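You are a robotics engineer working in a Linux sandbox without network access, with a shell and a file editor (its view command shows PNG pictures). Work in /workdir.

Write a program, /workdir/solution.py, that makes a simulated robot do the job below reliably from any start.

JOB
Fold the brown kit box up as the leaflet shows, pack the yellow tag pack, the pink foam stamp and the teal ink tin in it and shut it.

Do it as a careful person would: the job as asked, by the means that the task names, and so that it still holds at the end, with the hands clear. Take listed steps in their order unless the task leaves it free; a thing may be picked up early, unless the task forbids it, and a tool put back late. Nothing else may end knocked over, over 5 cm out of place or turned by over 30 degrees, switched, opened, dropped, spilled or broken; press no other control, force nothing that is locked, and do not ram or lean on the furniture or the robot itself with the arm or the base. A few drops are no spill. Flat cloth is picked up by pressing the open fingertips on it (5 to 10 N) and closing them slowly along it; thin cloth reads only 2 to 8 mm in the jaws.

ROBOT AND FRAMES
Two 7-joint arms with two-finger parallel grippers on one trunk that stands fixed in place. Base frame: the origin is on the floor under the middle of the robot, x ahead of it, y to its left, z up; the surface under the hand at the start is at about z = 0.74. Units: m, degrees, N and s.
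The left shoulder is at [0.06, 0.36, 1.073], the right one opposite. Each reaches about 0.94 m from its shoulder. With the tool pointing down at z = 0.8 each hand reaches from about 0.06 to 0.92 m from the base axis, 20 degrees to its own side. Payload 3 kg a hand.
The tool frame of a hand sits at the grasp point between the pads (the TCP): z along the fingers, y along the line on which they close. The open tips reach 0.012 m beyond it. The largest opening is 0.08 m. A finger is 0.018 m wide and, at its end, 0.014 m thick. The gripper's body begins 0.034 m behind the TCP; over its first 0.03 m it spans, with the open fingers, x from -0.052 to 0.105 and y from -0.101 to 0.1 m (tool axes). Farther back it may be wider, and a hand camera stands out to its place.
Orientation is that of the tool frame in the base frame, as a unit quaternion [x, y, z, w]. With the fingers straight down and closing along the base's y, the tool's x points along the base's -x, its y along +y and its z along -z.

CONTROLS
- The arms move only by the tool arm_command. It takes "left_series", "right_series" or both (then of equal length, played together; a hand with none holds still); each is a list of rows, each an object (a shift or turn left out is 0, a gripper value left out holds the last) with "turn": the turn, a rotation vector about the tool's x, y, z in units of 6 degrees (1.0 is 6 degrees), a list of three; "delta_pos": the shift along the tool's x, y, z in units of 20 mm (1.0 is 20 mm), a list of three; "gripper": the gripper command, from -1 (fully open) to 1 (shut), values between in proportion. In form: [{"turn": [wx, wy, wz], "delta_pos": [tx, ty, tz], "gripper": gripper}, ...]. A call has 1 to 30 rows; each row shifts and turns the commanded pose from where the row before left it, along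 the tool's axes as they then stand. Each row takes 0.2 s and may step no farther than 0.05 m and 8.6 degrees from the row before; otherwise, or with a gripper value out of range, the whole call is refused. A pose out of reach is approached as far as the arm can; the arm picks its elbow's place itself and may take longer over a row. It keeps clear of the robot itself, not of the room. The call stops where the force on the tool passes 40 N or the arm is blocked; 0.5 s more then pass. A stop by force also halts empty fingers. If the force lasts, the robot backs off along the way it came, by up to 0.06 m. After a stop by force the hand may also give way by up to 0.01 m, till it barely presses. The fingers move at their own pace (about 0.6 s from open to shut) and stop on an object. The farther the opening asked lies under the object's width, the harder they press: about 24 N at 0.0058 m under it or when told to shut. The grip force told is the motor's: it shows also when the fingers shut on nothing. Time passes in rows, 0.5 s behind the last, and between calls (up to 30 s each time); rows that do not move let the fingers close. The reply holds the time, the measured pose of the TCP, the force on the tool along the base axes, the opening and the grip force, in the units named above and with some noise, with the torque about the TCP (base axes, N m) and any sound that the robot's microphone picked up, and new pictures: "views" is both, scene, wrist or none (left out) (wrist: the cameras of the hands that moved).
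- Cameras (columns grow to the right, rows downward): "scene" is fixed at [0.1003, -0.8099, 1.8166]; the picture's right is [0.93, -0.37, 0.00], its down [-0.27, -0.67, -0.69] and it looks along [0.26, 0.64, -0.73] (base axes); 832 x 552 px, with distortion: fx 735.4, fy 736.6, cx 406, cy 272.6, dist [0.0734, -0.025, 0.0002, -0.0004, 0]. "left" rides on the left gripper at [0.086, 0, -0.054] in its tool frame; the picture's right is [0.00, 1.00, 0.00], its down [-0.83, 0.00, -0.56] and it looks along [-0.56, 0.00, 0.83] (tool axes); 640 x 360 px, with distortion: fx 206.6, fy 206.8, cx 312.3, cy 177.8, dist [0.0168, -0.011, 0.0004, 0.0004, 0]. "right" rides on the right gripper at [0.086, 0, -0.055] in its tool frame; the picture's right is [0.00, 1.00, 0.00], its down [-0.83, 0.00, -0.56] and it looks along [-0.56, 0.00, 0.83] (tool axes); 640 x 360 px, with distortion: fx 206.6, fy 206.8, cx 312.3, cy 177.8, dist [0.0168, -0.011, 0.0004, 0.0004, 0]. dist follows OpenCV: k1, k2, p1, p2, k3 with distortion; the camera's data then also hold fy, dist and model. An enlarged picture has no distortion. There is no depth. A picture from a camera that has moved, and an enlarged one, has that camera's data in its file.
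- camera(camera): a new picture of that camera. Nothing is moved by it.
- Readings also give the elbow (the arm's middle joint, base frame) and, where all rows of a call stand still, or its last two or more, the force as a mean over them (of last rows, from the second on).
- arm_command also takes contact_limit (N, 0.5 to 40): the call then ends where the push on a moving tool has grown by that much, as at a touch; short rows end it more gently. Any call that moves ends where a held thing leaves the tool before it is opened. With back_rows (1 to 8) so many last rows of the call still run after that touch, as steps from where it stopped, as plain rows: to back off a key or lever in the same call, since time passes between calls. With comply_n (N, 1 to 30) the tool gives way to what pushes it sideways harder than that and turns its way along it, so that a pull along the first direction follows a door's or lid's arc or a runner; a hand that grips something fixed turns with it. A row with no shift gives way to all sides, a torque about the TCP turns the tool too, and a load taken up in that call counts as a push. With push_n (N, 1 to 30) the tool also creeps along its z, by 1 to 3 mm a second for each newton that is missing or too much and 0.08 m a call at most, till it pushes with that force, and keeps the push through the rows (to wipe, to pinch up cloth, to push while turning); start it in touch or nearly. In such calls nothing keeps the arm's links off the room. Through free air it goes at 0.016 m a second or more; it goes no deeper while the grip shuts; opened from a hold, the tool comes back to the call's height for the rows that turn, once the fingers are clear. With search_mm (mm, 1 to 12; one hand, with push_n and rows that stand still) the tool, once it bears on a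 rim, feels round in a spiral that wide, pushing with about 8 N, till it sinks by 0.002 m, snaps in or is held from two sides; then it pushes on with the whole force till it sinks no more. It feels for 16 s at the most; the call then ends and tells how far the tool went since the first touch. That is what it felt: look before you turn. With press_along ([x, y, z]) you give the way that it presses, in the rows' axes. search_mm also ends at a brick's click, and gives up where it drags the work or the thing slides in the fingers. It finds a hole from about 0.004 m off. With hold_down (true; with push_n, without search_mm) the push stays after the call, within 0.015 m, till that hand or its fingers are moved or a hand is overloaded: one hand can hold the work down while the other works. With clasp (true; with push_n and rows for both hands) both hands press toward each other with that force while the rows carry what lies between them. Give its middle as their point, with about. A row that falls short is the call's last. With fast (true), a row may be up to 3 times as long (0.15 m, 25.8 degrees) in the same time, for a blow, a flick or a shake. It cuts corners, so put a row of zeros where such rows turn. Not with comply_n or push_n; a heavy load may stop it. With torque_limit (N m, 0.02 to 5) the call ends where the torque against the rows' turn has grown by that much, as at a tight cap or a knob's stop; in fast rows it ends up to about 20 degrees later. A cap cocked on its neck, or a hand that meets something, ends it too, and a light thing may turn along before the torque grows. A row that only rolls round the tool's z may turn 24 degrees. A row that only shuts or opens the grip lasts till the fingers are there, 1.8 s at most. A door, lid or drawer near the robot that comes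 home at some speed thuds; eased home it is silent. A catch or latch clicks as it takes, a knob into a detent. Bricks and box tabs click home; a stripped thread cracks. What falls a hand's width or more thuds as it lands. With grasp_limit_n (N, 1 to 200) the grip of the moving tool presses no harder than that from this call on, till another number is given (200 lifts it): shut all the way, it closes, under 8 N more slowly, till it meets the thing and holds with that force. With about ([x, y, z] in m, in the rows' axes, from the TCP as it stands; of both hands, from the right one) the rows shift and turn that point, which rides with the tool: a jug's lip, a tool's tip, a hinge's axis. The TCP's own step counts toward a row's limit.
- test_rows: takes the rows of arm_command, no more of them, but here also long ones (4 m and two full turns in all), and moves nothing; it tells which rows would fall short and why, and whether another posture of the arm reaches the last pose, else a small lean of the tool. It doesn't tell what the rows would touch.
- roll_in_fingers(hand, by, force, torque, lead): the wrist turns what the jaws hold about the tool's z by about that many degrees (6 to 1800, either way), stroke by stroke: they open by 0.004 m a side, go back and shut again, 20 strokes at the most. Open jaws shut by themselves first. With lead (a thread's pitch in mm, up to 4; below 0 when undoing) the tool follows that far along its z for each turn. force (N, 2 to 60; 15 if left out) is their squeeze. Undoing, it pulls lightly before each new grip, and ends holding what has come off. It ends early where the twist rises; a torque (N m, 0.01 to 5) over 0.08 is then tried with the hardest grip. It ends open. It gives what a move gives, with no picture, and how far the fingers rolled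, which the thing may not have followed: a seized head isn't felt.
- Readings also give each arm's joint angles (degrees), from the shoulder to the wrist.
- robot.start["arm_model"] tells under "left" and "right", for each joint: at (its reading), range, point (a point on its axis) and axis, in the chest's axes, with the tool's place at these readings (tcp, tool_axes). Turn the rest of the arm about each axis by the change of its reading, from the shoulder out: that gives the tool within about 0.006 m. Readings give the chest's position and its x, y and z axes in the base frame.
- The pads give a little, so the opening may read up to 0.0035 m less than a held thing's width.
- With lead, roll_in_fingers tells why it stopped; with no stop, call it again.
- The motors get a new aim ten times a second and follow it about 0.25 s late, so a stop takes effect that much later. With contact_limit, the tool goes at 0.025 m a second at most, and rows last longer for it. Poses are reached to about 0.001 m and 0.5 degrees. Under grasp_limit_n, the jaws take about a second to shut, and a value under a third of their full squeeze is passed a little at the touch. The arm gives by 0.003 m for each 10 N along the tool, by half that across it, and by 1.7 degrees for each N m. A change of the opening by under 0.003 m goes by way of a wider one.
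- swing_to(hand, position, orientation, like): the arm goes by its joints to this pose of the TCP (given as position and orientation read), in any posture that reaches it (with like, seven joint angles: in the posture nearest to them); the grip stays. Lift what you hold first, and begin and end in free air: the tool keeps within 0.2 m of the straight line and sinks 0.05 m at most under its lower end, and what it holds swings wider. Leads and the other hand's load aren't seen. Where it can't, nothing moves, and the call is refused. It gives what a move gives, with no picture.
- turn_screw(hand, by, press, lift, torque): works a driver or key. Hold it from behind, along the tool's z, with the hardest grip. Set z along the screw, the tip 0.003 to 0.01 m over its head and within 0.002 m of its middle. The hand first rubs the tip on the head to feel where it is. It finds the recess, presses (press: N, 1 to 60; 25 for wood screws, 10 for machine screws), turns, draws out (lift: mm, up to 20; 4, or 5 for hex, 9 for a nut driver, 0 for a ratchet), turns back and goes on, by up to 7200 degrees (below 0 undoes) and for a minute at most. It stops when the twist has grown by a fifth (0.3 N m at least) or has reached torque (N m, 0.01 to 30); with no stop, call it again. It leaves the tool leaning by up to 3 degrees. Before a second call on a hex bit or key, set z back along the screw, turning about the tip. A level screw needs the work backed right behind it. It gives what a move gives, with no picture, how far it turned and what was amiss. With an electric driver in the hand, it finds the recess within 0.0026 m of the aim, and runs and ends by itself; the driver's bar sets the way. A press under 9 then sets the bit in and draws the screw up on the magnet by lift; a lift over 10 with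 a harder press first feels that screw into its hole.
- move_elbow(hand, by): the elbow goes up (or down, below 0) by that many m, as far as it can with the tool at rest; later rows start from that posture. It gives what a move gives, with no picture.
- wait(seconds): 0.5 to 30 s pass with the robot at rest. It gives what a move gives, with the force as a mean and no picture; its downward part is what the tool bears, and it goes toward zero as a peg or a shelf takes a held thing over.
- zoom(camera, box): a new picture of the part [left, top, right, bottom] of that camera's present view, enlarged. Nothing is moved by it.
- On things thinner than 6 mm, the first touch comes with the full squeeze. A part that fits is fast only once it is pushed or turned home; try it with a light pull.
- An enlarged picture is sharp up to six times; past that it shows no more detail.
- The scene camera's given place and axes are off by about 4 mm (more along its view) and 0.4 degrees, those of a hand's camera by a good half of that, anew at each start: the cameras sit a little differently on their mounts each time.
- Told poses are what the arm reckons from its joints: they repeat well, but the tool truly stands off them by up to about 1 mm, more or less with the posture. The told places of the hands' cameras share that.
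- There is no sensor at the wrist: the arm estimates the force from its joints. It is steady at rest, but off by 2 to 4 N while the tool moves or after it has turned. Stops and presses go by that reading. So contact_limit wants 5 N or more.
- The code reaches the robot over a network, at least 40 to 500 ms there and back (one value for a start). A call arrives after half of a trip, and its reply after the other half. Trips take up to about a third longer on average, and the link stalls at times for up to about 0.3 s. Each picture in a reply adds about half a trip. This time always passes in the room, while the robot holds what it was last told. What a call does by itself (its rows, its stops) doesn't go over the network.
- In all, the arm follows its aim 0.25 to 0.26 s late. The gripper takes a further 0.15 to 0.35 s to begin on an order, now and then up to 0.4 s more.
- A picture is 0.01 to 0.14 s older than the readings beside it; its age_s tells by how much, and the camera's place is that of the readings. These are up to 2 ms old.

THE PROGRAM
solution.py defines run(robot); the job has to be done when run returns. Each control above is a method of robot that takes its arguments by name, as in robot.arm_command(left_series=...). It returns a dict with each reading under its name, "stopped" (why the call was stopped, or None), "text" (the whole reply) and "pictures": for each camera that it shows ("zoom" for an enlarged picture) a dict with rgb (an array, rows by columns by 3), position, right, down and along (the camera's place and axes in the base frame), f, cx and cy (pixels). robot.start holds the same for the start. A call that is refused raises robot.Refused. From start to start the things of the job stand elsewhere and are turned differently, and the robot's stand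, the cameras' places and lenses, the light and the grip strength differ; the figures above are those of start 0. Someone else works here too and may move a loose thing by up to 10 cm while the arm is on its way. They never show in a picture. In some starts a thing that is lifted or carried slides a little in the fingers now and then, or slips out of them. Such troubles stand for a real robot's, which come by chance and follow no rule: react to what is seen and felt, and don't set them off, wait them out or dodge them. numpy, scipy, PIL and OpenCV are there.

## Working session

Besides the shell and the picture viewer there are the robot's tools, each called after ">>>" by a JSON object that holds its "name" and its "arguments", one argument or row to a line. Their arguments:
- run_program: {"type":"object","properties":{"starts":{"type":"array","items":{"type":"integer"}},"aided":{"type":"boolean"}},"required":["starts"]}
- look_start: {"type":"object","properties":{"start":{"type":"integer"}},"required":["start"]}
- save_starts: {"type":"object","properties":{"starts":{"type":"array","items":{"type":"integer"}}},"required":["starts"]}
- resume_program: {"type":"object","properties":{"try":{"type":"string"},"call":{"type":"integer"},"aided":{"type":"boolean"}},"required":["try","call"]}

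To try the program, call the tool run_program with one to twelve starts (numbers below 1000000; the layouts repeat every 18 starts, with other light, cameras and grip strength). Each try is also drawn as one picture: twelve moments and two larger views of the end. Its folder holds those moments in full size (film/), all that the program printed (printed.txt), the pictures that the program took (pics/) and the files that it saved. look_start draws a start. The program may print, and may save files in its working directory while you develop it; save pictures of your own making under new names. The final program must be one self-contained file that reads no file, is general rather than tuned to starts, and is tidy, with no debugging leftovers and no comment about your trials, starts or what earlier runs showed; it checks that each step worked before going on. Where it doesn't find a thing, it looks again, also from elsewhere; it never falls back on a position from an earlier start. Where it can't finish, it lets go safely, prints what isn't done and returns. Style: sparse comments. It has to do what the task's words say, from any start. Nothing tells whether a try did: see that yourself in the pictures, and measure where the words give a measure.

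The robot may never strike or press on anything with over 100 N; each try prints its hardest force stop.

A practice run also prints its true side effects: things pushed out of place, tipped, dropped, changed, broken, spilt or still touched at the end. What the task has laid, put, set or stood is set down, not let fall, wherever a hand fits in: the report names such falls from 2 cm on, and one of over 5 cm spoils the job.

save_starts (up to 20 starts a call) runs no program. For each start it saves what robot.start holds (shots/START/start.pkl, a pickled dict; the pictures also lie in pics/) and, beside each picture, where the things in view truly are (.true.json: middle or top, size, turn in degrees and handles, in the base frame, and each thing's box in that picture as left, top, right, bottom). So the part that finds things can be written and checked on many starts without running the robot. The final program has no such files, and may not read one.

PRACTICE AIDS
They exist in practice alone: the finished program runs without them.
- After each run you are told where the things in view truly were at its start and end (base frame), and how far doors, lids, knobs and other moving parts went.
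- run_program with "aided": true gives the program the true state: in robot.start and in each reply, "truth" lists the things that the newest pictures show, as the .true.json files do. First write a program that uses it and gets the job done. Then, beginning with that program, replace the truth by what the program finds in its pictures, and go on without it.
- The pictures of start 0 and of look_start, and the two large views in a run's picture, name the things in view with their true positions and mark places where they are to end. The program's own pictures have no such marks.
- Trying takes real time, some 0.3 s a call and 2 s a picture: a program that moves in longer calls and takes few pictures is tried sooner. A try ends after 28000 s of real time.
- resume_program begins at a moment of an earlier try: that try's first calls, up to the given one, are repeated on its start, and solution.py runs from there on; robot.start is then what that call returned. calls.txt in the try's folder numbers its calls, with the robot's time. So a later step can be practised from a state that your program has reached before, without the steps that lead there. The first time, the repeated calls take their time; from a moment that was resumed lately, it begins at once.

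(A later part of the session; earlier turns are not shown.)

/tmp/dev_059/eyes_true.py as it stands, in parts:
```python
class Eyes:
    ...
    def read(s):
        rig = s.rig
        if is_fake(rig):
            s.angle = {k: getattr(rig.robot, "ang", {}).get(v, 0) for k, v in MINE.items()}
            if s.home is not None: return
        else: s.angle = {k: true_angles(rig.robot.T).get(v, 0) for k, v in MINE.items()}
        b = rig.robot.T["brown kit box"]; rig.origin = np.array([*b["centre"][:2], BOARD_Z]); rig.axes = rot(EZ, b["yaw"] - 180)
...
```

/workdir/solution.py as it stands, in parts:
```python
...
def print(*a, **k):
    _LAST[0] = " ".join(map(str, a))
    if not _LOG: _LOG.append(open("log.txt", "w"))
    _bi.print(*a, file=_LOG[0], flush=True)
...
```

```bash
cd /workdir/dev; cat f_eyes.py
```

```text
# ---------------------------------------------------------------- seeing

PRINT = len(PANELS) + 1                     # label of the print on the lid's outside


def draw_blank():
    """The flat blank as a picture of panel numbers, 1 mm a pixel."""
    labels = np.zeros((700, 320), np.uint8)
    for label, part in enumerate(PANELS.values(), 1):
        cv2.fillPoly(labels, [np.int32((part.outline * 1000 + (160, 350)) * 16)], label, shift=4)
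    return labels


def edge_points(outline, spacing=0.005):
    """Points along an outline and their outward normals."""
    points, normals = [], []
    turn = np.sign(cv2.contourArea(np.float32(outline), True))
    for a, b in zip(outline, np.roll(outline, -1, 0)):
        count = int(np.linalg.norm(b - a) / spacing)
        for i in range(count):
            points.append(a + (b - a) * (i + 0.5) / count)
            normals.append(turn * np.array([b[1] - a[1], a[0] - b[0]]) / np.linalg.norm(b - a))
    return np.pad(points, ((0, 0), (0, 1))), np.pad(normals, ((0, 0), (0, 1)))


BLANK = draw_blank()
EDGES = [edge_points(part.outline) for part in PANELS.values()]


def fold_up(state):
    """Where each panel's mid-plane lies in the base frame; state: x, y, yaw and the hinge angles."""
    frames = {"base": (rot(EZ, state[2]), np.array([state[0], state[1], BOARD_Z + HALF]))}
    for name, angle in zip(HINGES, state[3:]):
        parent, outward, crease, _ = PANELS[name]
        (R, t), turn = frames[parent], rot((outward[1], -outward[0], 0), angle)
        frames[name] = R @ turn, t + crease * R @ (outward - turn @ outward)
    return list(frames.values())


def cast(frames, eye, rays):
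    """The number of the panel that each ray meets first, or 0."""
    depth, labels = np.full(len(rays), np.inf), np.zeros(len(rays), int)
    for label, (name, (R, t)) in enumerate(zip(PANELS, frames), 1):
        o, d = (eye - t) @ R, rays @ R
        s = -o[2] / np.where(d[:, 2] == 0, 1e-9, d[:, 2])
        x, y = 1000 * (o[0] + s * d[:, 0]), 1000 * (o[1] + s * d[:, 1])
        hit = (s > 0) & (s < depth) & (BLANK[np.clip(y + 350.5, 0, 699).astype(int), np.clip(x + 160.5, 0, 319).astype(int)] == label)
        depth[hit], labels[hit] = s[hit], label
        if name == "lid" and o[2] < 0:
            labels[hit & (abs(x) < 78) & (abs(y + 211) < 67)] = PRINT
    return labels


class View:
    """A hand camera's picture without its distortion. `mounts` correct the cameras' told places and turns."""

    def __init__(self, picture, hand, width, mounts, origin):
        self.hand, self.mounts = hand, mounts
        self.told = np.array(picture["position"]), np.array([picture[axis] for axis in ("right", "down", "along")]).T
        self.focal, self.centre = np.array([picture["f"], picture.get("fy", picture["f"])]), np.array([picture["cx"], picture["cy"]])
        K = np.r_[np.c_[np.diag(self.focal), self.centre], [EZ]]
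        self.rgb = cv2.GaussianBlur(cv2.undistort(np.float32(picture["rgb"]), K, np.array(picture["dist"])), (0, 0), 0.7)
        self.free = self.clear_of_fingers(width)
        logs = np.log(self.rgb + 4) - self.board_colour(origin)
        self.shade = shade = logs[..., 1]
        red, blue = logs[..., 0] - shade, logs[..., 2] - shade
        self.card = np.clip((red - blue - 0.22) / 0.14, 0, 1) * (red > 0.06) * (red < 0.5) * (blue < -0.05) * (red + blue > -0.4)
        self.colour = {"pink": (red > 0.3) & (blue > 0.03), "teal": (red < -0.2) & (shade > -0.1), "yellow": (red + blue < -0.33) & (red > -0.1) & (shade > 0.6),
                       "white": (shade > 0.6) & (red < 0.12), "brown": self.card > 0.5}

    def clear_of_fingers(self, width):
        free = np.zeros(self.rgb.shape[:2], np.uint8)
        free[4:-4, 4:-4] = 1
        for side in (1, -1):
            finger = grid((-.011, .011), side * (width / 2 + np.array([-.002, .016])), .003)
            finger += grid((-.016, .022), side * (width / 2 + np.array([0, .04])), -.05)
            q = (np.array(finger) - (0.086, 0, -0.055 - TIP)) @ np.array([EY, (-0.829, 0, -0.559), (-0.559, 0, 0.829)]).T
            cv2.fillConvexPoly(free, cv2.convexHull(np.int32(q[:, :2] / q[:, 2:] * self.focal + self.centre)), 0)
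        return free > 0

    def board_colour(self, origin):
        """The black board takes out the colour cast: it is the least brown of what is dark round the box."""
        spots = self.project(origin + grid(np.arange(-0.12, 0.2, 0.008), np.arange(-0.4, 0.55, 0.008), 0))
        logs = np.log(self.sample(cv2.blur(self.rgb, (7, 7)), spots)[self.sample(self.free, spots) > 0.99] + 4)
        if len(logs) < 50:
            raise Hitch("the board is out of view")
        logs = logs[logs[:, 1] < np.percentile(logs[:, 1], 10) + 0.35]
        brown = logs[:, 0] - logs[:, 2]
        return np.median(logs[brown < np.percentile(brown, 15) + 0.1], 0)

    def camera(self, mount=None):
        mount = self.mounts[self.hand] if mount is None else mount
        return self.told[0] + self.told[1] @ mount[:3], self.told[1] @ rot(mount[3:], 1)

    def project(self, points, mount=None):
        eye, R = self.camera(mount)
        q = (points - eye) @ R
        return q[..., :2] / np.maximum(q[..., 2:], 1e-3) * self.focal + self.centre

    def rays(self, pixels):
        eye, R = self.camera()
        return eye, np.c_[(pixels - self.centre) / self.focal, np.ones(len(pixels))] @ R.T

    def sample(self, image, pixels):
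        return cv2.remap(np.float32(image), np.float32(pixels).reshape(len(pixels), -1, 2), None, cv2.INTER_LINEAR).reshape(*pixels.shape[:-1], *image.shape[2:])

    def focus(self, state, margin):
        """Choose the pixels round the box that `misfit` compares."""
        corners = np.concatenate([np.pad(part.outline, ((0, 0), (0, 1))) @ R.T + t for part, (R, t) in zip(PANELS.values(), fold_up(state))])
        near = np.zeros(self.free.shape, np.uint8)
        around = corners[:, None] + margin * np.r_[np.eye(3), -np.eye(3)[:2]]
        cv2.fillConvexPoly(near, cv2.convexHull(np.int32(self.project(around.reshape(-1, 3)).clip(-3000, 3000))), 1)
        v, u = np.nonzero(near & self.free)
        keep = (v % 3 == 0) & ((u + 2 * v // 3) % 5 == 0)
        self.chosen = self.rays(np.c_[u, v][keep]), self.card[v, u][keep], self.shade[v, u][keep]

    def backdrop(self):
        """Where the chosen pixels' rays meet the level of the board."""
        eye, rays = self.chosen[0]
        return eye + rays * (BOARD_Z - eye[2]) / np.minimum(rays[:, 2:], -1e-3)

    def misfit(self, frames, trust=1):
        """Counts card where there should be none (as far as the backdrop is trusted), the reverse, and uneven light within a panel."""
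        rays, card, shade = self.chosen
        labels = cast(frames, *rays)
        face = (labels > 0) & (labels < PRINT)
        mean = np.bincount(labels, card * shade) / (np.bincount(labels, card) + 1e-6)
        return np.where(face, 1 - card + 0.7 * card * np.minimum(abs(shade - mean[labels]) / 0.4, 1), card * trust).sum()

    def find_steps(self, pixels, normals, reach):
        """How far along each normal the colour changes most, and whether it is a clear step."""
        offsets = np.arange(-reach - 1, reach + 1.1, 0.5)
        line = pixels[:, None] + offsets[:, None] * normals[:, None]
        along = normals[:, None, ::-1] * (1, -1)
        colours = sum(self.sample(self.rgb, line + k * along) for k in (-1.5, 0, 1.5)) / 3
        slope = np.linalg.norm(colours[:, 2:] - colours[:, :-2], axis=2)
        best = (slope * np.exp(-0.5 * (offsets[1:-1] / reach) ** 2))[:, 1:-1].argmax(1) + 1
        a, b, c = (slope[np.arange(len(best)), best + k] for k in (-1, 0, 1))
        peak = (b >= np.maximum(a, c)) & (b > 5)
        return offsets[best + 1] + 0.25 * (a - c) / np.minimum(a - 2 * b + c, -1e-6), peak

    def match_edges(self, frames, reach):
        """Pair the model's edges that stand out in this view with colour steps in the picture."""
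        eye, parts = self.camera()[0], []
        for index, ((R, t), (points, normals)) in enumerate(zip(frames, EDGES)):
            toward = (eye - t) @ R - points
            rim_seen = (toward * normals).sum(1) > 0
            points = points + np.outer(np.sign(toward[:, 2]) * HALF * np.where(rim_seen, -np.clip(1.5 * normals @ R[2], 0, 1), 1), EZ)
            pixels, beside, ahead = (self.project((points + 0.001 * way) @ R.T + t) for way in (0, normals, np.cross(normals, EZ)))
            across = (ahead - pixels)[:, ::-1] * (1, -1)
            across /= np.linalg.norm(across, axis=1, keepdims=True) + 1e-9
            across *= np.sign(((beside - pixels) * across).sum(1, keepdims=True))
            parts.append((np.full(len(points), index), points, pixels, across, np.linalg.norm(ahead - pixels, axis=1)))
        index, points, pixels, across, spacing = map(np.concatenate, zip(*parts))
        inside, outside = (cast(frames, *self.rays(pixels + k * across)) for k in (-3, 4))
        upward = np.array([R[:, 2] for R, _ in frames])
        bent = abs((upward[index] * upward[np.minimum(outside, PRINT - 1) - 1]).sum(1)) < 0.7
        seen = (inside == index + 1) & ((outside == 0) | bent & (outside < PRINT))
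        seen &= self.sample(self.free, pixels[:, None] + reach * across[:, None] * [[-1.3], [1.3]]).min(1) > 0.99
        offset, clear = self.find_steps(pixels, across, reach)
        weight = clear * np.sqrt(np.minimum(spacing, 1)) * np.where(outside == 0, 1, 0.4)
        return [values[seen] for values in (index, points, across, (pixels * across).sum(1) + offset, outside == 0, weight)]

    def edge_errors(self, match, frames, mount=None):
        index, points, across, target = match[:4]
        Rs, ts = map(np.array, zip(*frames))
        return (self.project(np.einsum("nij,nj->ni", Rs[index], points) + ts[index], mount) * across).sum(1) - target

    def match_item(self, item, colour, middle, span, pitch, yaws):
        """The best place for the item's top face on a level grid round `middle`: (score, place, yaw)."""
        steps = np.arange(-round(span / pitch), round(span / pitch) + 1) * pitch
        places = middle + np.dstack([*np.meshgrid(steps, steps), np.zeros((len(steps),) * 2)])
        pixels = self.project(places + item.height * EZ)
        seen, own, white = (self.sample(mask & self.free, pixels) for mask in (True, self.colour[colour], self.colour["white"] & ~self.colour[colour]))
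        disc = cv2.getStructuringElement(cv2.MORPH_ELLIPSE, (2 * round(0.022 / pitch) + 1,) * 2)
        white = np.minimum(white, cv2.morphologyEx(np.float32(own > 0.3), cv2.MORPH_CLOSE, disc))       # labels, not the table
        steps = np.arange(-round(0.058 / pitch), round(0.058 / pitch) + 1) * pitch
        best = (0, middle, 0)
        for yaw in yaws:
            depth = -outline_distance(np.dstack(np.meshgrid(steps, steps)) @ rot(EZ, yaw)[:2, :2], item.half, item.corner)
            face, core, rim = (np.clip(0.5 + (depth - inset) / pitch, 0, 1) for inset in (0, 0.0055, -0.007))
            terms = ((own, 3 * face - rim), (white, 1.3 * face + 0.7 * core), (seen, -face), (own, face))
            *parts, share = (cv2.filter2D(image, -1, np.float32(kernel / face.sum()), borderType=cv2.BORDER_CONSTANT) for image, kernel in terms)
            score = sum(parts) * np.minimum(share / 0.2, 1)
            at = np.unravel_index(score.argmax(), score.shape)
            best = max(best, (score[at], places[at], yaw), key=lambda option: option[0])
        return best

    def find_item(self, item, colour, middle, span):
        yaws = np.arange(0, item.symmetry, 15)
        _, place, yaw = self.match_item(item, colour, middle, span, 0.004, yaws)
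        return self.match_item(item, colour, place, 0.08, 0.001, yaw + np.arange(-10, 11, 2) if len(yaws) > 1 else yaws)


def fit_edges(views, state, spread, mounts=None):
    """Fit the state, and the cameras' mounts if given, to the edges; `spread` tells how far each value may stray.

    Also gives the share of the model's edges that the pictures bear out.
    """
    mounts = mounts or {}
    start = np.r_[state, np.zeros(6 * len(mounts))]
    scale = np.r_[spread, (0.0018, 0.0018, 0.003, 0.2, 0.2, 0.15) * len(mounts)]

    def unpack(step):
        values = start + step * scale
        return values[:len(state)], dict(zip(mounts, values[len(state):].reshape(-1, 6)))

    def errors(step):
        state, tried = unpack(step)
        frames = fold_up(state)
        return np.concatenate([view.edge_errors(match, frames, tried.get(view.hand)) for view, match in zip(views, matches)])
    step = np.zeros(len(start))
    for reach in (6, 4, 3):
        matches = [view.match_edges(fold_up(unpack(step)[0]), reach) for view in views]
        outer, weight = (np.concatenate([match[k] for match in matches]) for k in (4, 5))
        step = least_squares(lambda step: np.r_[weight * np.arctan(errors(step)) / 1.5, step], step, method="lm", max_nfev=10 * len(step)).x
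        mounts.update(unpack(step)[1])
    DBG[:] = matches  #D
    return unpack(step)[0], (outer & (weight > 0) & (abs(errors(step)) < 1.5)).sum() / max(outer.sum(), 60)
DBG = []  #D


def with_angles(state, angles):
    return np.r_[state[:3], [angles.get(hinge, now) for hinge, now in zip(HINGES, state[3:])]]


def fit_regions(views, state, outcomes, span):
    """Coarse fit: try each outcome, slide the box about and run the hinges that may have moved through their range."""
    def cost(state):
        frames = fold_up(state)
        return sum(view.misfit(frames) for view in views)

    def slide(state, stride):
        least = cost(state)
        while stride > 0.0015:
            tries = [state + np.pad(sign * stride * way, (0, len(HINGES))) for way in np.diag([1, 1, 250]) for sign in (1, -1)]
            costs = [cost(tried) for tried in tries]
            if min(costs) < least:
                state, least = tries[np.argmin(costs)], min(costs)
            else:
                stride /= 2
        return state
    for view in views:
        view.focus(state, 0.08 + span)
    shifts = np.arange(-round(span / 0.05), round(span / 0.05) + 1) * 0.05
    starts = [with_angles(state, outcome) + np.pad((dx, dy), (0, len(state) - 2)) for outcome in [{}, *outcomes] for dx in shifts for dy in shifts]
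    state = min((slide(start, 0.008 + span / 8) for start in sorted(starts, key=cost)[:3]), key=cost)
    for hinge in [hinge for hinge in HINGES if any(hinge in outcome for outcome in outcomes)]:
        now = state[3 + HINGES.index(hinge)]
        angles = [now, *range(-24 if "ear" in hinge else 0, 97, 6)]
        state = with_angles(state, {hinge: min(angles, key=lambda a: cost(with_angles(state, {hinge: a})) + min(0.5 * abs(a - now), 15))})
    return slide(state, 0.002)


class Eyes:
    """Keeps track of the box's place (in the rig), its hinge angles, the items and the board."""

    def __init__(self, rig):
        self.rig, self.mounts = rig, {hand: np.zeros(6) for hand in HANDS}
        self.angle, self.fixed, self.items = dict.fromkeys(HINGES, 0.0), {}, {}
        self.board, self.leaflet, self.board_end = None, None, np.inf

    def look(self, *hands, pictures=None):
        pictures = pictures or {hand: self.rig.call("camera", camera=hand)["pictures"][hand] for hand in hands}
        return [View(pictures[hand], hand, self.rig.width(hand), self.mounts, self.rig.origin) for hand in hands]

    def state(self):
        return with_angles(np.r_[self.rig.origin[:2], heading(self.rig.axes), list(self.angle.values())], self.fixed)

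    def adopt(self, state):
        self.rig.origin, self.rig.axes = np.array([state[0], state[1], BOARD_Z]), rot(EZ, state[2])
        self.angle = dict(zip(HINGES, state[3:]))

    def misfit(self, views, state):
        """Beyond the board there may be other brown things."""
        frames, (edge, axes) = fold_up(state), self.board
        across = [(view.backdrop() - edge) @ axes[:, 0] for view in views]
        return np.mean([view.misfit(frames, np.where((x > 0) & (x < self.leaflet), 1, 0.05)) for view, x in zip(views, across)])

    def locate(self, views, outcomes=(), spans=(0, 0.15)):
        """Find the box near its last place, else farther off; `outcomes` are the hinge angles that it may have now."""
        outcomes = [{hinge: angle for hinge, angle in outcome.items() if hinge not in self.fixed} for outcome in outcomes]
        spread = [0.05 if hinge in self.fixed else 4 if any(hinge in outcome for outcome in outcomes) else 0.5 for hinge in HINGES]
        for span in spans:
            coarse = fit_regions(views, self.state(), outcomes, span)
            before = self.state()
            starts = coarse, np.r_[before[:3], coarse[3:]], *(with_angles(np.r_[coarse[:3], before[3:]], outcome) for outcome in [{}, *outcomes])
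            fits = [fit_edges(views, start, np.r_[0.01, 0.01, 3, spread]) for start in np.unique(starts, axis=0)]
            self.fits = [(*fit, self.misfit(views, fit[0])) for fit in fits]  #D
            state, support = max(fits, key=lambda fit: fit[1] - self.misfit(views, fit[0]) / 1000)
            self.support = support  #D
            if support > 0.5:
                self.adopt(state)
                return True
        return False

    def follow(self, views, angles):
        """Correct the box's place from a close view in which the hinges are held at these angles."""
        spread = [0.05 if hinge in self.fixed else 3 for hinge in HINGES]
        starts = [with_angles(self.state(), angles) + np.pad((0, dy, turn), (0, len(HINGES))) for dy, turn in product((0, 0.004), (0, 3))]
        state, support = max((fit_edges(views, start, np.r_[0.003, 0.003, 2, spread]) for start in starts), key=lambda fit: fit[1])
        self.support = support  #D
        if support > 0.3:
            state[:2] -= np.clip((state - self.state())[:2] / 2, -0.002, 0.002)       # a single view is itself unsure by this much
            self.adopt(state)

    def find_blank(self, views, span):
        """Views of the flat blank with the hands turned different ways also show how the cameras sit on them."""
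        self.mounts.update({hand: np.zeros(6) for hand in HANDS})
        state = fit_regions(views, self.state(), [], span)
        state, support = fit_edges(views, state, np.r_[0.01, 0.01, 3, [0.05] * len(HINGES)], self.mounts)
        self.support = support  #D
        if support > 0.7:
            self.adopt(state)
        return support > 0.7

    def find_board(self, views):
        """The board's near edge beside the blank, how far beyond it the leaflet's foot stands, and the board's end behind the items."""
        rig = self.rig

        def border(way, steps, lines):
            """Where it turns light, going this way along each line: the distance and the turn of that border."""
            found = []
            for view in views:
                spots = steps[:, None, None] * way + lines[:, None] * np.cross(EZ, way)
                pixels = view.project(spots @ rig.axes.T + rig.origin)
                light = view.sample(view.rgb[..., 2], pixels)
                rise = (light[4:] - light[:-4]) * (view.sample(view.free, pixels) > 0.99)[4:] * (light[:-4] > 0)
                least = 0.2 * np.median(view.rgb[view.shade > 0.8])
                found += [(steps[i + 2], line) for line, i, most in zip(lines, rise.argmax(0), rise.max(0)) if most > least]
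            if len(found) < 10:
                raise Hitch("the board's edge or the leaflet is not to be seen")
            slope, distance = theilslopes(*np.array(found).T, method="joint")[:2]
            return distance, np.degrees(-np.arctan(slope))
        (edge, turn), (leaflet, _) = (border(way, np.arange(0.148, 0.3, 0.001), np.arange(-0.16, 0.16, 0.01)) for way in (-EX, EX))
        self.board, self.leaflet = (rig.origin - edge * rig.axes[:, 0], rig.axes @ rot(EZ, turn)), leaflet + edge
        with suppress(Hitch):
            self.board_end = border(EY, np.arange(0.3, 0.55, 0.001), np.arange(-0.15, 0.15, 0.01))[0]

    def ground(self, place):
        """The level under an item: the box's base lies above the board, the table below it."""
        if (abs(self.rig.axes.T @ (place - self.rig.origin))[:2] < (SIDE_X, EAR_Y)).all():
            return 2 * HALF
        x, y, _ = (place - self.board[0]) @ self.board[1]
        return np.interp(max(-x, y - self.board_end), (0, 0.02, 0.028), (0, -0.003, -0.006))

    def find_items(self, views, names=ITEMS):
        """Note where these items are seen; gives their names."""
        seen = set()
        for name in names:
            item = ITEMS[name]
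            found = [(*view.find_item(item, item.colour, self.rig.origin + (0, 0.25, 0), 0.45), view) for view in views]
            score, place, yaw, view = max(found, key=lambda option: option[0])
            self.scores = {**getattr(self, "scores", {}), name: score}  #D
            if score > 0.4:
                sight = place + item.height * EZ - view.camera()[0]
                self.items[name] = place + sight * self.ground(place) / sight[2], yaw
                seen.add(name)
        return seen
```

```bash
cd /workdir/dev; cat mk.sh mka.sh; cat aid.py; cat rec.py; cat eyes_fake.py; cat lg.sh; ls ../runs | tail -8
```

```text
#!/bin/bash
# FROM=048_start3 mk.sh files...
cd /workdir/dev; (cat "$@"; echo "_FROM = '$FROM'"; cat rec.py) > ../solution.py; python3 -m py_compile ../solution.py
#!/bin/bash
/workdir/dev/mk.sh a_base.py b_card.py c_steps.py d_pack.py f_eyes.py e_job.py aid.py eyes_fake.py "$@"

# ---- development aids
np.set_printoptions(precision=4, suppress=True, linewidth=200)
SHORT = {"left side": "Ls", "right side": "Rs", "left front ear": "Lfe", "right front ear": "Rfe", "front wall": "Fw", "wall top": "Wt", "inner wall": "Iw",
         "left back ear": "Lbe", "right back ear": "Rbe", "back wall": "Bw", "lid": "Lid", "left lid wing": "Lw", "right lid wing": "Rw", "lid flap": "Fl"}
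MINE = {"far side": "Ls", "near side": "Rs", "far front ear": "Lfe", "near front ear": "Rfe", "front wall": "Fw", "wall top": "Wt", "inner wall": "Iw",
        "far back ear": "Lbe", "near back ear": "Rbe", "back wall": "Bw", "lid": "Lid", "far wing": "Lw", "near wing": "Rw", "flap": "Fl"}
AFTER = {"far side": dict(Ls=85), "near side": dict(Rs=85), "front ears": dict(Lfe=84, Rfe=84), "front wall": dict(Fw=90, Wt=90, Iw=90, Ls=90, Rs=90), "back ears": dict(Lbe=90, Rbe=90),
         "far wing": dict(Lw=54), "near wing": dict(Rw=54), "flap": dict(Fl=42), "flap crease": dict(Fl=90), "back wall": dict(Bw=41, Lid=10), "shut": dict(Bw=90, Lid=90, Lw=88, Rw=88, Fl=90)}
def is_fake(rig): return getattr(rig.robot, "fake", False) is True
def true_angles(T): return {v: T["brown kit box " + k]["now"] for k, v in SHORT.items() if "brown kit box " + k in T}
def angles(r):
    T = {t["name"]: t for t in (r.get("truth") or [])}; b = T.get("brown kit box")
    return " ".join(f"{k}={v:.0f}" for k, v in true_angles(T).items()) + (f" box={b['centre'][:2]} yaw={b['yaw']}" if b else "")
def stage(rig, name, **ang):
    _TAG[0] = name
    if is_fake(rig): rig.robot.tag = name; rig.robot.rig = rig; rig.robot.ang = {**getattr(rig.robot, "ang", {}), **ang}
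def log(rig, tag, names):
    if is_fake(rig): return
    T = rig.robot.T; A = true_angles(T); b = T.get("brown kit box"); o = [rig.robot.i, tag]
    if names is not None: o += [h[0] + str((rig.measured(h).tip * 1000).round().astype(int).tolist()).replace(" ", "") + "F" + str(rig.force(h).round().astype(int).tolist()).replace(" ", "") for h in HANDS]
    else: o.append("t=%.0f" % rig.reply["time"])
    o += [f"{k}={v:.0f}" for k, v in A.items() if (names is None and abs(v) > 2 and k not in ('Ls Rs Lfe Rfe Fw Wt Iw'.split() if A.get('Fw', 0) > 85 else [])) or (names and k in names.split())]
    if b: o += ["d" + str((rig.axes.T @ (np.array(b["centre"]) - rig.origin) * 1000).round().astype(int).tolist()).replace(" ", ""), "%.0f" % ((b["yaw"] - heading(rig.axes)) % 360 - 180)]
    print(*o, "sw%d,%d" % (rig.swivel("left"), rig.swivel("right")))
def held(rig, name):
    if is_fake(rig) or name not in rig.robot.T: return ""
    p, R = rig.tcp("left"); t = rig.robot.T[name]
    return ((np.array(t["centre"]) - p - TIP * R[:, 2]) @ R * 1000).round(1), round((t["yaw"] - heading(R) + 45) % 90 - 45), t["tilt"]
def tstate(T):
    A = true_angles(T); b = T['brown kit box']; st = np.array([*b['centre'][:2], (b['yaw'] % 360) - 180] + [A.get(MINE[h], 0) for h in HINGES], float)
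    name = {v: k for k, v in SHORT.items()}; ref = {}
    for i, h in enumerate(HINGES):
        t = T.get('brown kit box ' + name[MINE[h]]); p = PANELS[h]
        if t is not None and 'ear' not in h and 'wing' not in h: ref[i + 1] = (p.outward * p.crease, np.array(t['pivot']))
    def err(x):
        F = fold_up(np.r_[x, st[3:]]); return np.concatenate([(F[k][0] @ a + F[k][1] - b_)[:2] for k, (a, b_) in ref.items()] + [x[:2] - st[:2], [(x[2] - st[2]) * .001]])
    st[:3] = least_squares(err, st[:3], loss="soft_l1", f_scale=.001).x
    return st
def pose_error(eyes):
    rig = eyes.rig
    if is_fake(rig): return ""
    s = eyes.state(); o = "sup%.2f" % eyes.support
    if "brown kit box" not in rig.robot.T: return o + " at%.3f,%.3f,%.1f " % tuple(s[:3]) + " ".join(f"{MINE[h]}={a:.0f}" for h, a in eyes.angle.items() if abs(a) > 4 and h not in eyes.fixed)
    t = tstate(rig.robot.T); d = s - t
    return o + " err%.1f,%.1f,%.1f " % (*(d[:2] @ rig.axes[:2, :2] * 1000), d[2]) + " ".join(f"{MINE[h]}:{t[3+k]:.0f}~{s[3+k]:.0f}" for k, h in enumerate(HINGES) if abs(d[3 + k]) > 5)
def item_error(eyes, name):
    if is_fake(eyes.rig): return ""
    t = eyes.rig.robot.T.get(name); (p, yaw), k = eyes.items[name], ITEMS[name].symmetry
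    return "sc%.2f " % eyes.scores[name] + ("err%.0f,%.0f,%.0f,%.0f" % (*((p + ITEMS[name].height / 2 * EZ - t["centre"]) * 1000), (yaw - t["yaw"] + k / 2) % k - k / 2) if t else "at%.3f,%.3f" % tuple(p[:2]))

# ---- development harness: records every call; replays a recording up to the moment a resumed try begins
import pickle as _pk, builtins as _bi, os as _os, traceback as _tb
_LOG = []
_LAST = [""]
def print(*a, **k):
    _LAST[0] = " ".join(map(str, a))
    if not _LOG: _LOG.append(open("log.txt", "w"))
    _bi.print(*a, file=_LOG[0], flush=True)
def _pack(r):
    r = dict(r); r["pictures"] = {k: {**p, "rgb": cv2.imencode(".png", p["rgb"], [cv2.IMWRITE_PNG_COMPRESSION, 1])[1]} for k, p in (r.get("pictures") or {}).items()}; return r
def _unpack(r):
    r = dict(r); r["pictures"] = {k: {**p, "rgb": cv2.imdecode(p["rgb"], 1)} for k, p in (r.get("pictures") or {}).items()}; return r
def _load(path):
    out = []
    with open(path, "rb") as f:
        while True:
            try: out.append(_pk.load(f))
            except EOFError: return out
class _Proxy:
    fake = False
    def __init__(s, robot):
        s.robot = robot; s.Refused = robot.Refused; s.f = open("rec.pkl", "wb"); s.old = []; s.i = 0; s.start = robot.start; s.T = {}
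        if robot.start["time"] > 0:
            old = _load(f"/workdir/runs/{_FROM}/rec.pkl")
            k = min(range(len(old)), key=lambda i: abs(old[i][2].get("time", -9) - robot.start["time"]))
            s.old = old[:k + 1]; s.start = _unpack(old[0][2]); _bi.print("replaying", k, "calls")
        s.keep(("start", {}, s.old[0][2] if s.old else _pack(s.start), None))
    def keep(s, e):
        _pk.dump(e, s.f); s.f.flush()
        for t in e[2].get("truth") or []: s.T[t["name"]] = t
    def __getattr__(s, name):
        def call(**kw):
            s.i += 1
            if s.i < len(s.old):
                e = s.old[s.i]
                if e[0] != name: raise SystemError(f"replay: call {s.i} was {e[0]}, now {name}")
                s.keep(e)
                if "refused" in e[2]: raise s.Refused(e[2]["refused"])
                return _unpack(e[2])
            if s.i == len(s.old): print("---- live from call", s.i)
            try: r = getattr(s.robot, name)(**kw)
            except s.Refused as e:
                s.keep((name, kw, {"refused": str(e)}, _TAG[0])); raise
            s.keep((name, kw, _pack(r), _TAG[0])); return r
        return call
_TAG = [None]
_run = run
def run(robot):
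    if getattr(robot, "fake", False) is True: return _run(robot)
    P = _Proxy(robot)
    try: _run(P)
    except Exception as e:
        print(_tb.format_exc()); _bi.print("FAILED", repr(e)[:200])
    _bi.print("END", _LAST[0][:90], _TAG[0], "call", P.i, angles({"truth": list(P.T.values())}))

_Eyes = Eyes
class FakeEyes(_Eyes):
    support = 1
    def look(s, *hands, pictures=None): return [0] * len(hands)
    def find_blank(s, views, span):
        b = s.rig.robot.T["brown kit box"]; s.adopt(np.r_[b["centre"][:2], b["yaw"] % 360 - 180, np.zeros(14)]); return True
    def find_board(s, views): s.board, s.leaflet = (s.rig.origin - .18 * s.rig.axes[:, 0], s.rig.axes.copy()), .347
    def locate(s, views, outcomes=(), spans=0): s.rig.heard += 'click'; s.angle = {k: getattr(s.rig.robot, "ang", {}).get(v, 0) for k, v in MINE.items()}; return True
    def follow(s, *a): pass
    def find_items(s, views, names=ITEMS):
        rig = s.rig
        for k in ITEMS: s.items.setdefault(k, (np.array([*rig.robot.T[k]["centre"][:2], BOARD_Z]), rig.robot.T[k]["yaw"]))
        if getattr(rig.robot, "put", None) is not None:
            k = min(s.items, key=lambda k: np.linalg.norm(s.items[k][0][:2] - rig.robot.got[:2])); s.items[k] = (np.array([*rig.robot.put[:2], BOARD_Z]), heading(rig.axes)); rig.robot.put = None
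        return set(ITEMS)
def Eyes(rig): return FakeEyes(rig) if is_fake(rig) else _Eyes(rig)
#!/bin/bash
# unusual lines of the logs
for d in "$@"; do echo "--- $d"; grep -E "MISS|^[a-zA-Z ]*: |Hitch|Error|followed|== (begin|shut)" /workdir/runs/$d/log.txt | sed -E 's/ \(the readings.*//; s/; the commanded.*//; s/ (l\[|t=).*//' | cut -c1-150; grep -E " == " /workdir/runs/$d/log.txt | sed -E 's/^[0-9]+ == //; s/ sup.*//' | uniq -c | awk '$1>1{printf "%s %s%s x%d; ", $2,$3,$4,$1}'; grep -oE "sup0\.[0-9]+" /workdir/runs/$d/log.txt | sort | head -2 | tr '\n' ' '; echo; done
062_start61
062_start62
062_start64
062_start65
062_start68
063_start57
064_start57
065_start57
```

```bash
cd /workdir/dev; cat > mkf.py <<'EOF'
import re, py_compile
src = "".join(open(f).read() for f in "a_base.py b_card.py c_steps.py d_pack.py f_eyes.py e_job.py".split())
src = "".join(l for l in src.splitlines(True) if not l.rstrip().endswith("#D"))
src = re.sub(r', \*\*\(\{"deg".*else \{\}\)\)', ")", src)
src = re.sub(r"\n{4,}", "\n\n\n", src)
open("../solution.py", "w").write(src); py_compile.compile("../solution.py", doraise=True)
print(len(src.splitlines()), "lines", len(src), "chars")
EOF
python3 mkf.py; grep -n "move_elbow\|fake\|DBG\|log(\|stage(\|#D" ../solution.py; python3 -m pyflakes ../solution.py 2>&1 | head; awk 'length>150' ../solution.py | wc -l; cp ../solution.py /tmp/final_v1.py
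```

```text
1393 lines 72361 chars
213:            self.call("move_elbow", hand=hand, by=float(0.3 * (sincos(swivel)[1] - sincos(now)[1]) + 0.02 * (swivel == 0)))
887:        logs = np.log(self.rgb + 4) - self.board_colour(origin)
907:        logs = np.log(self.sample(cv2.blur(self.rgb, (7, 7)), spots)[self.sample(self.free, spots) > 0.99] + 4)
python3.13: No module named pyflakes
4
```

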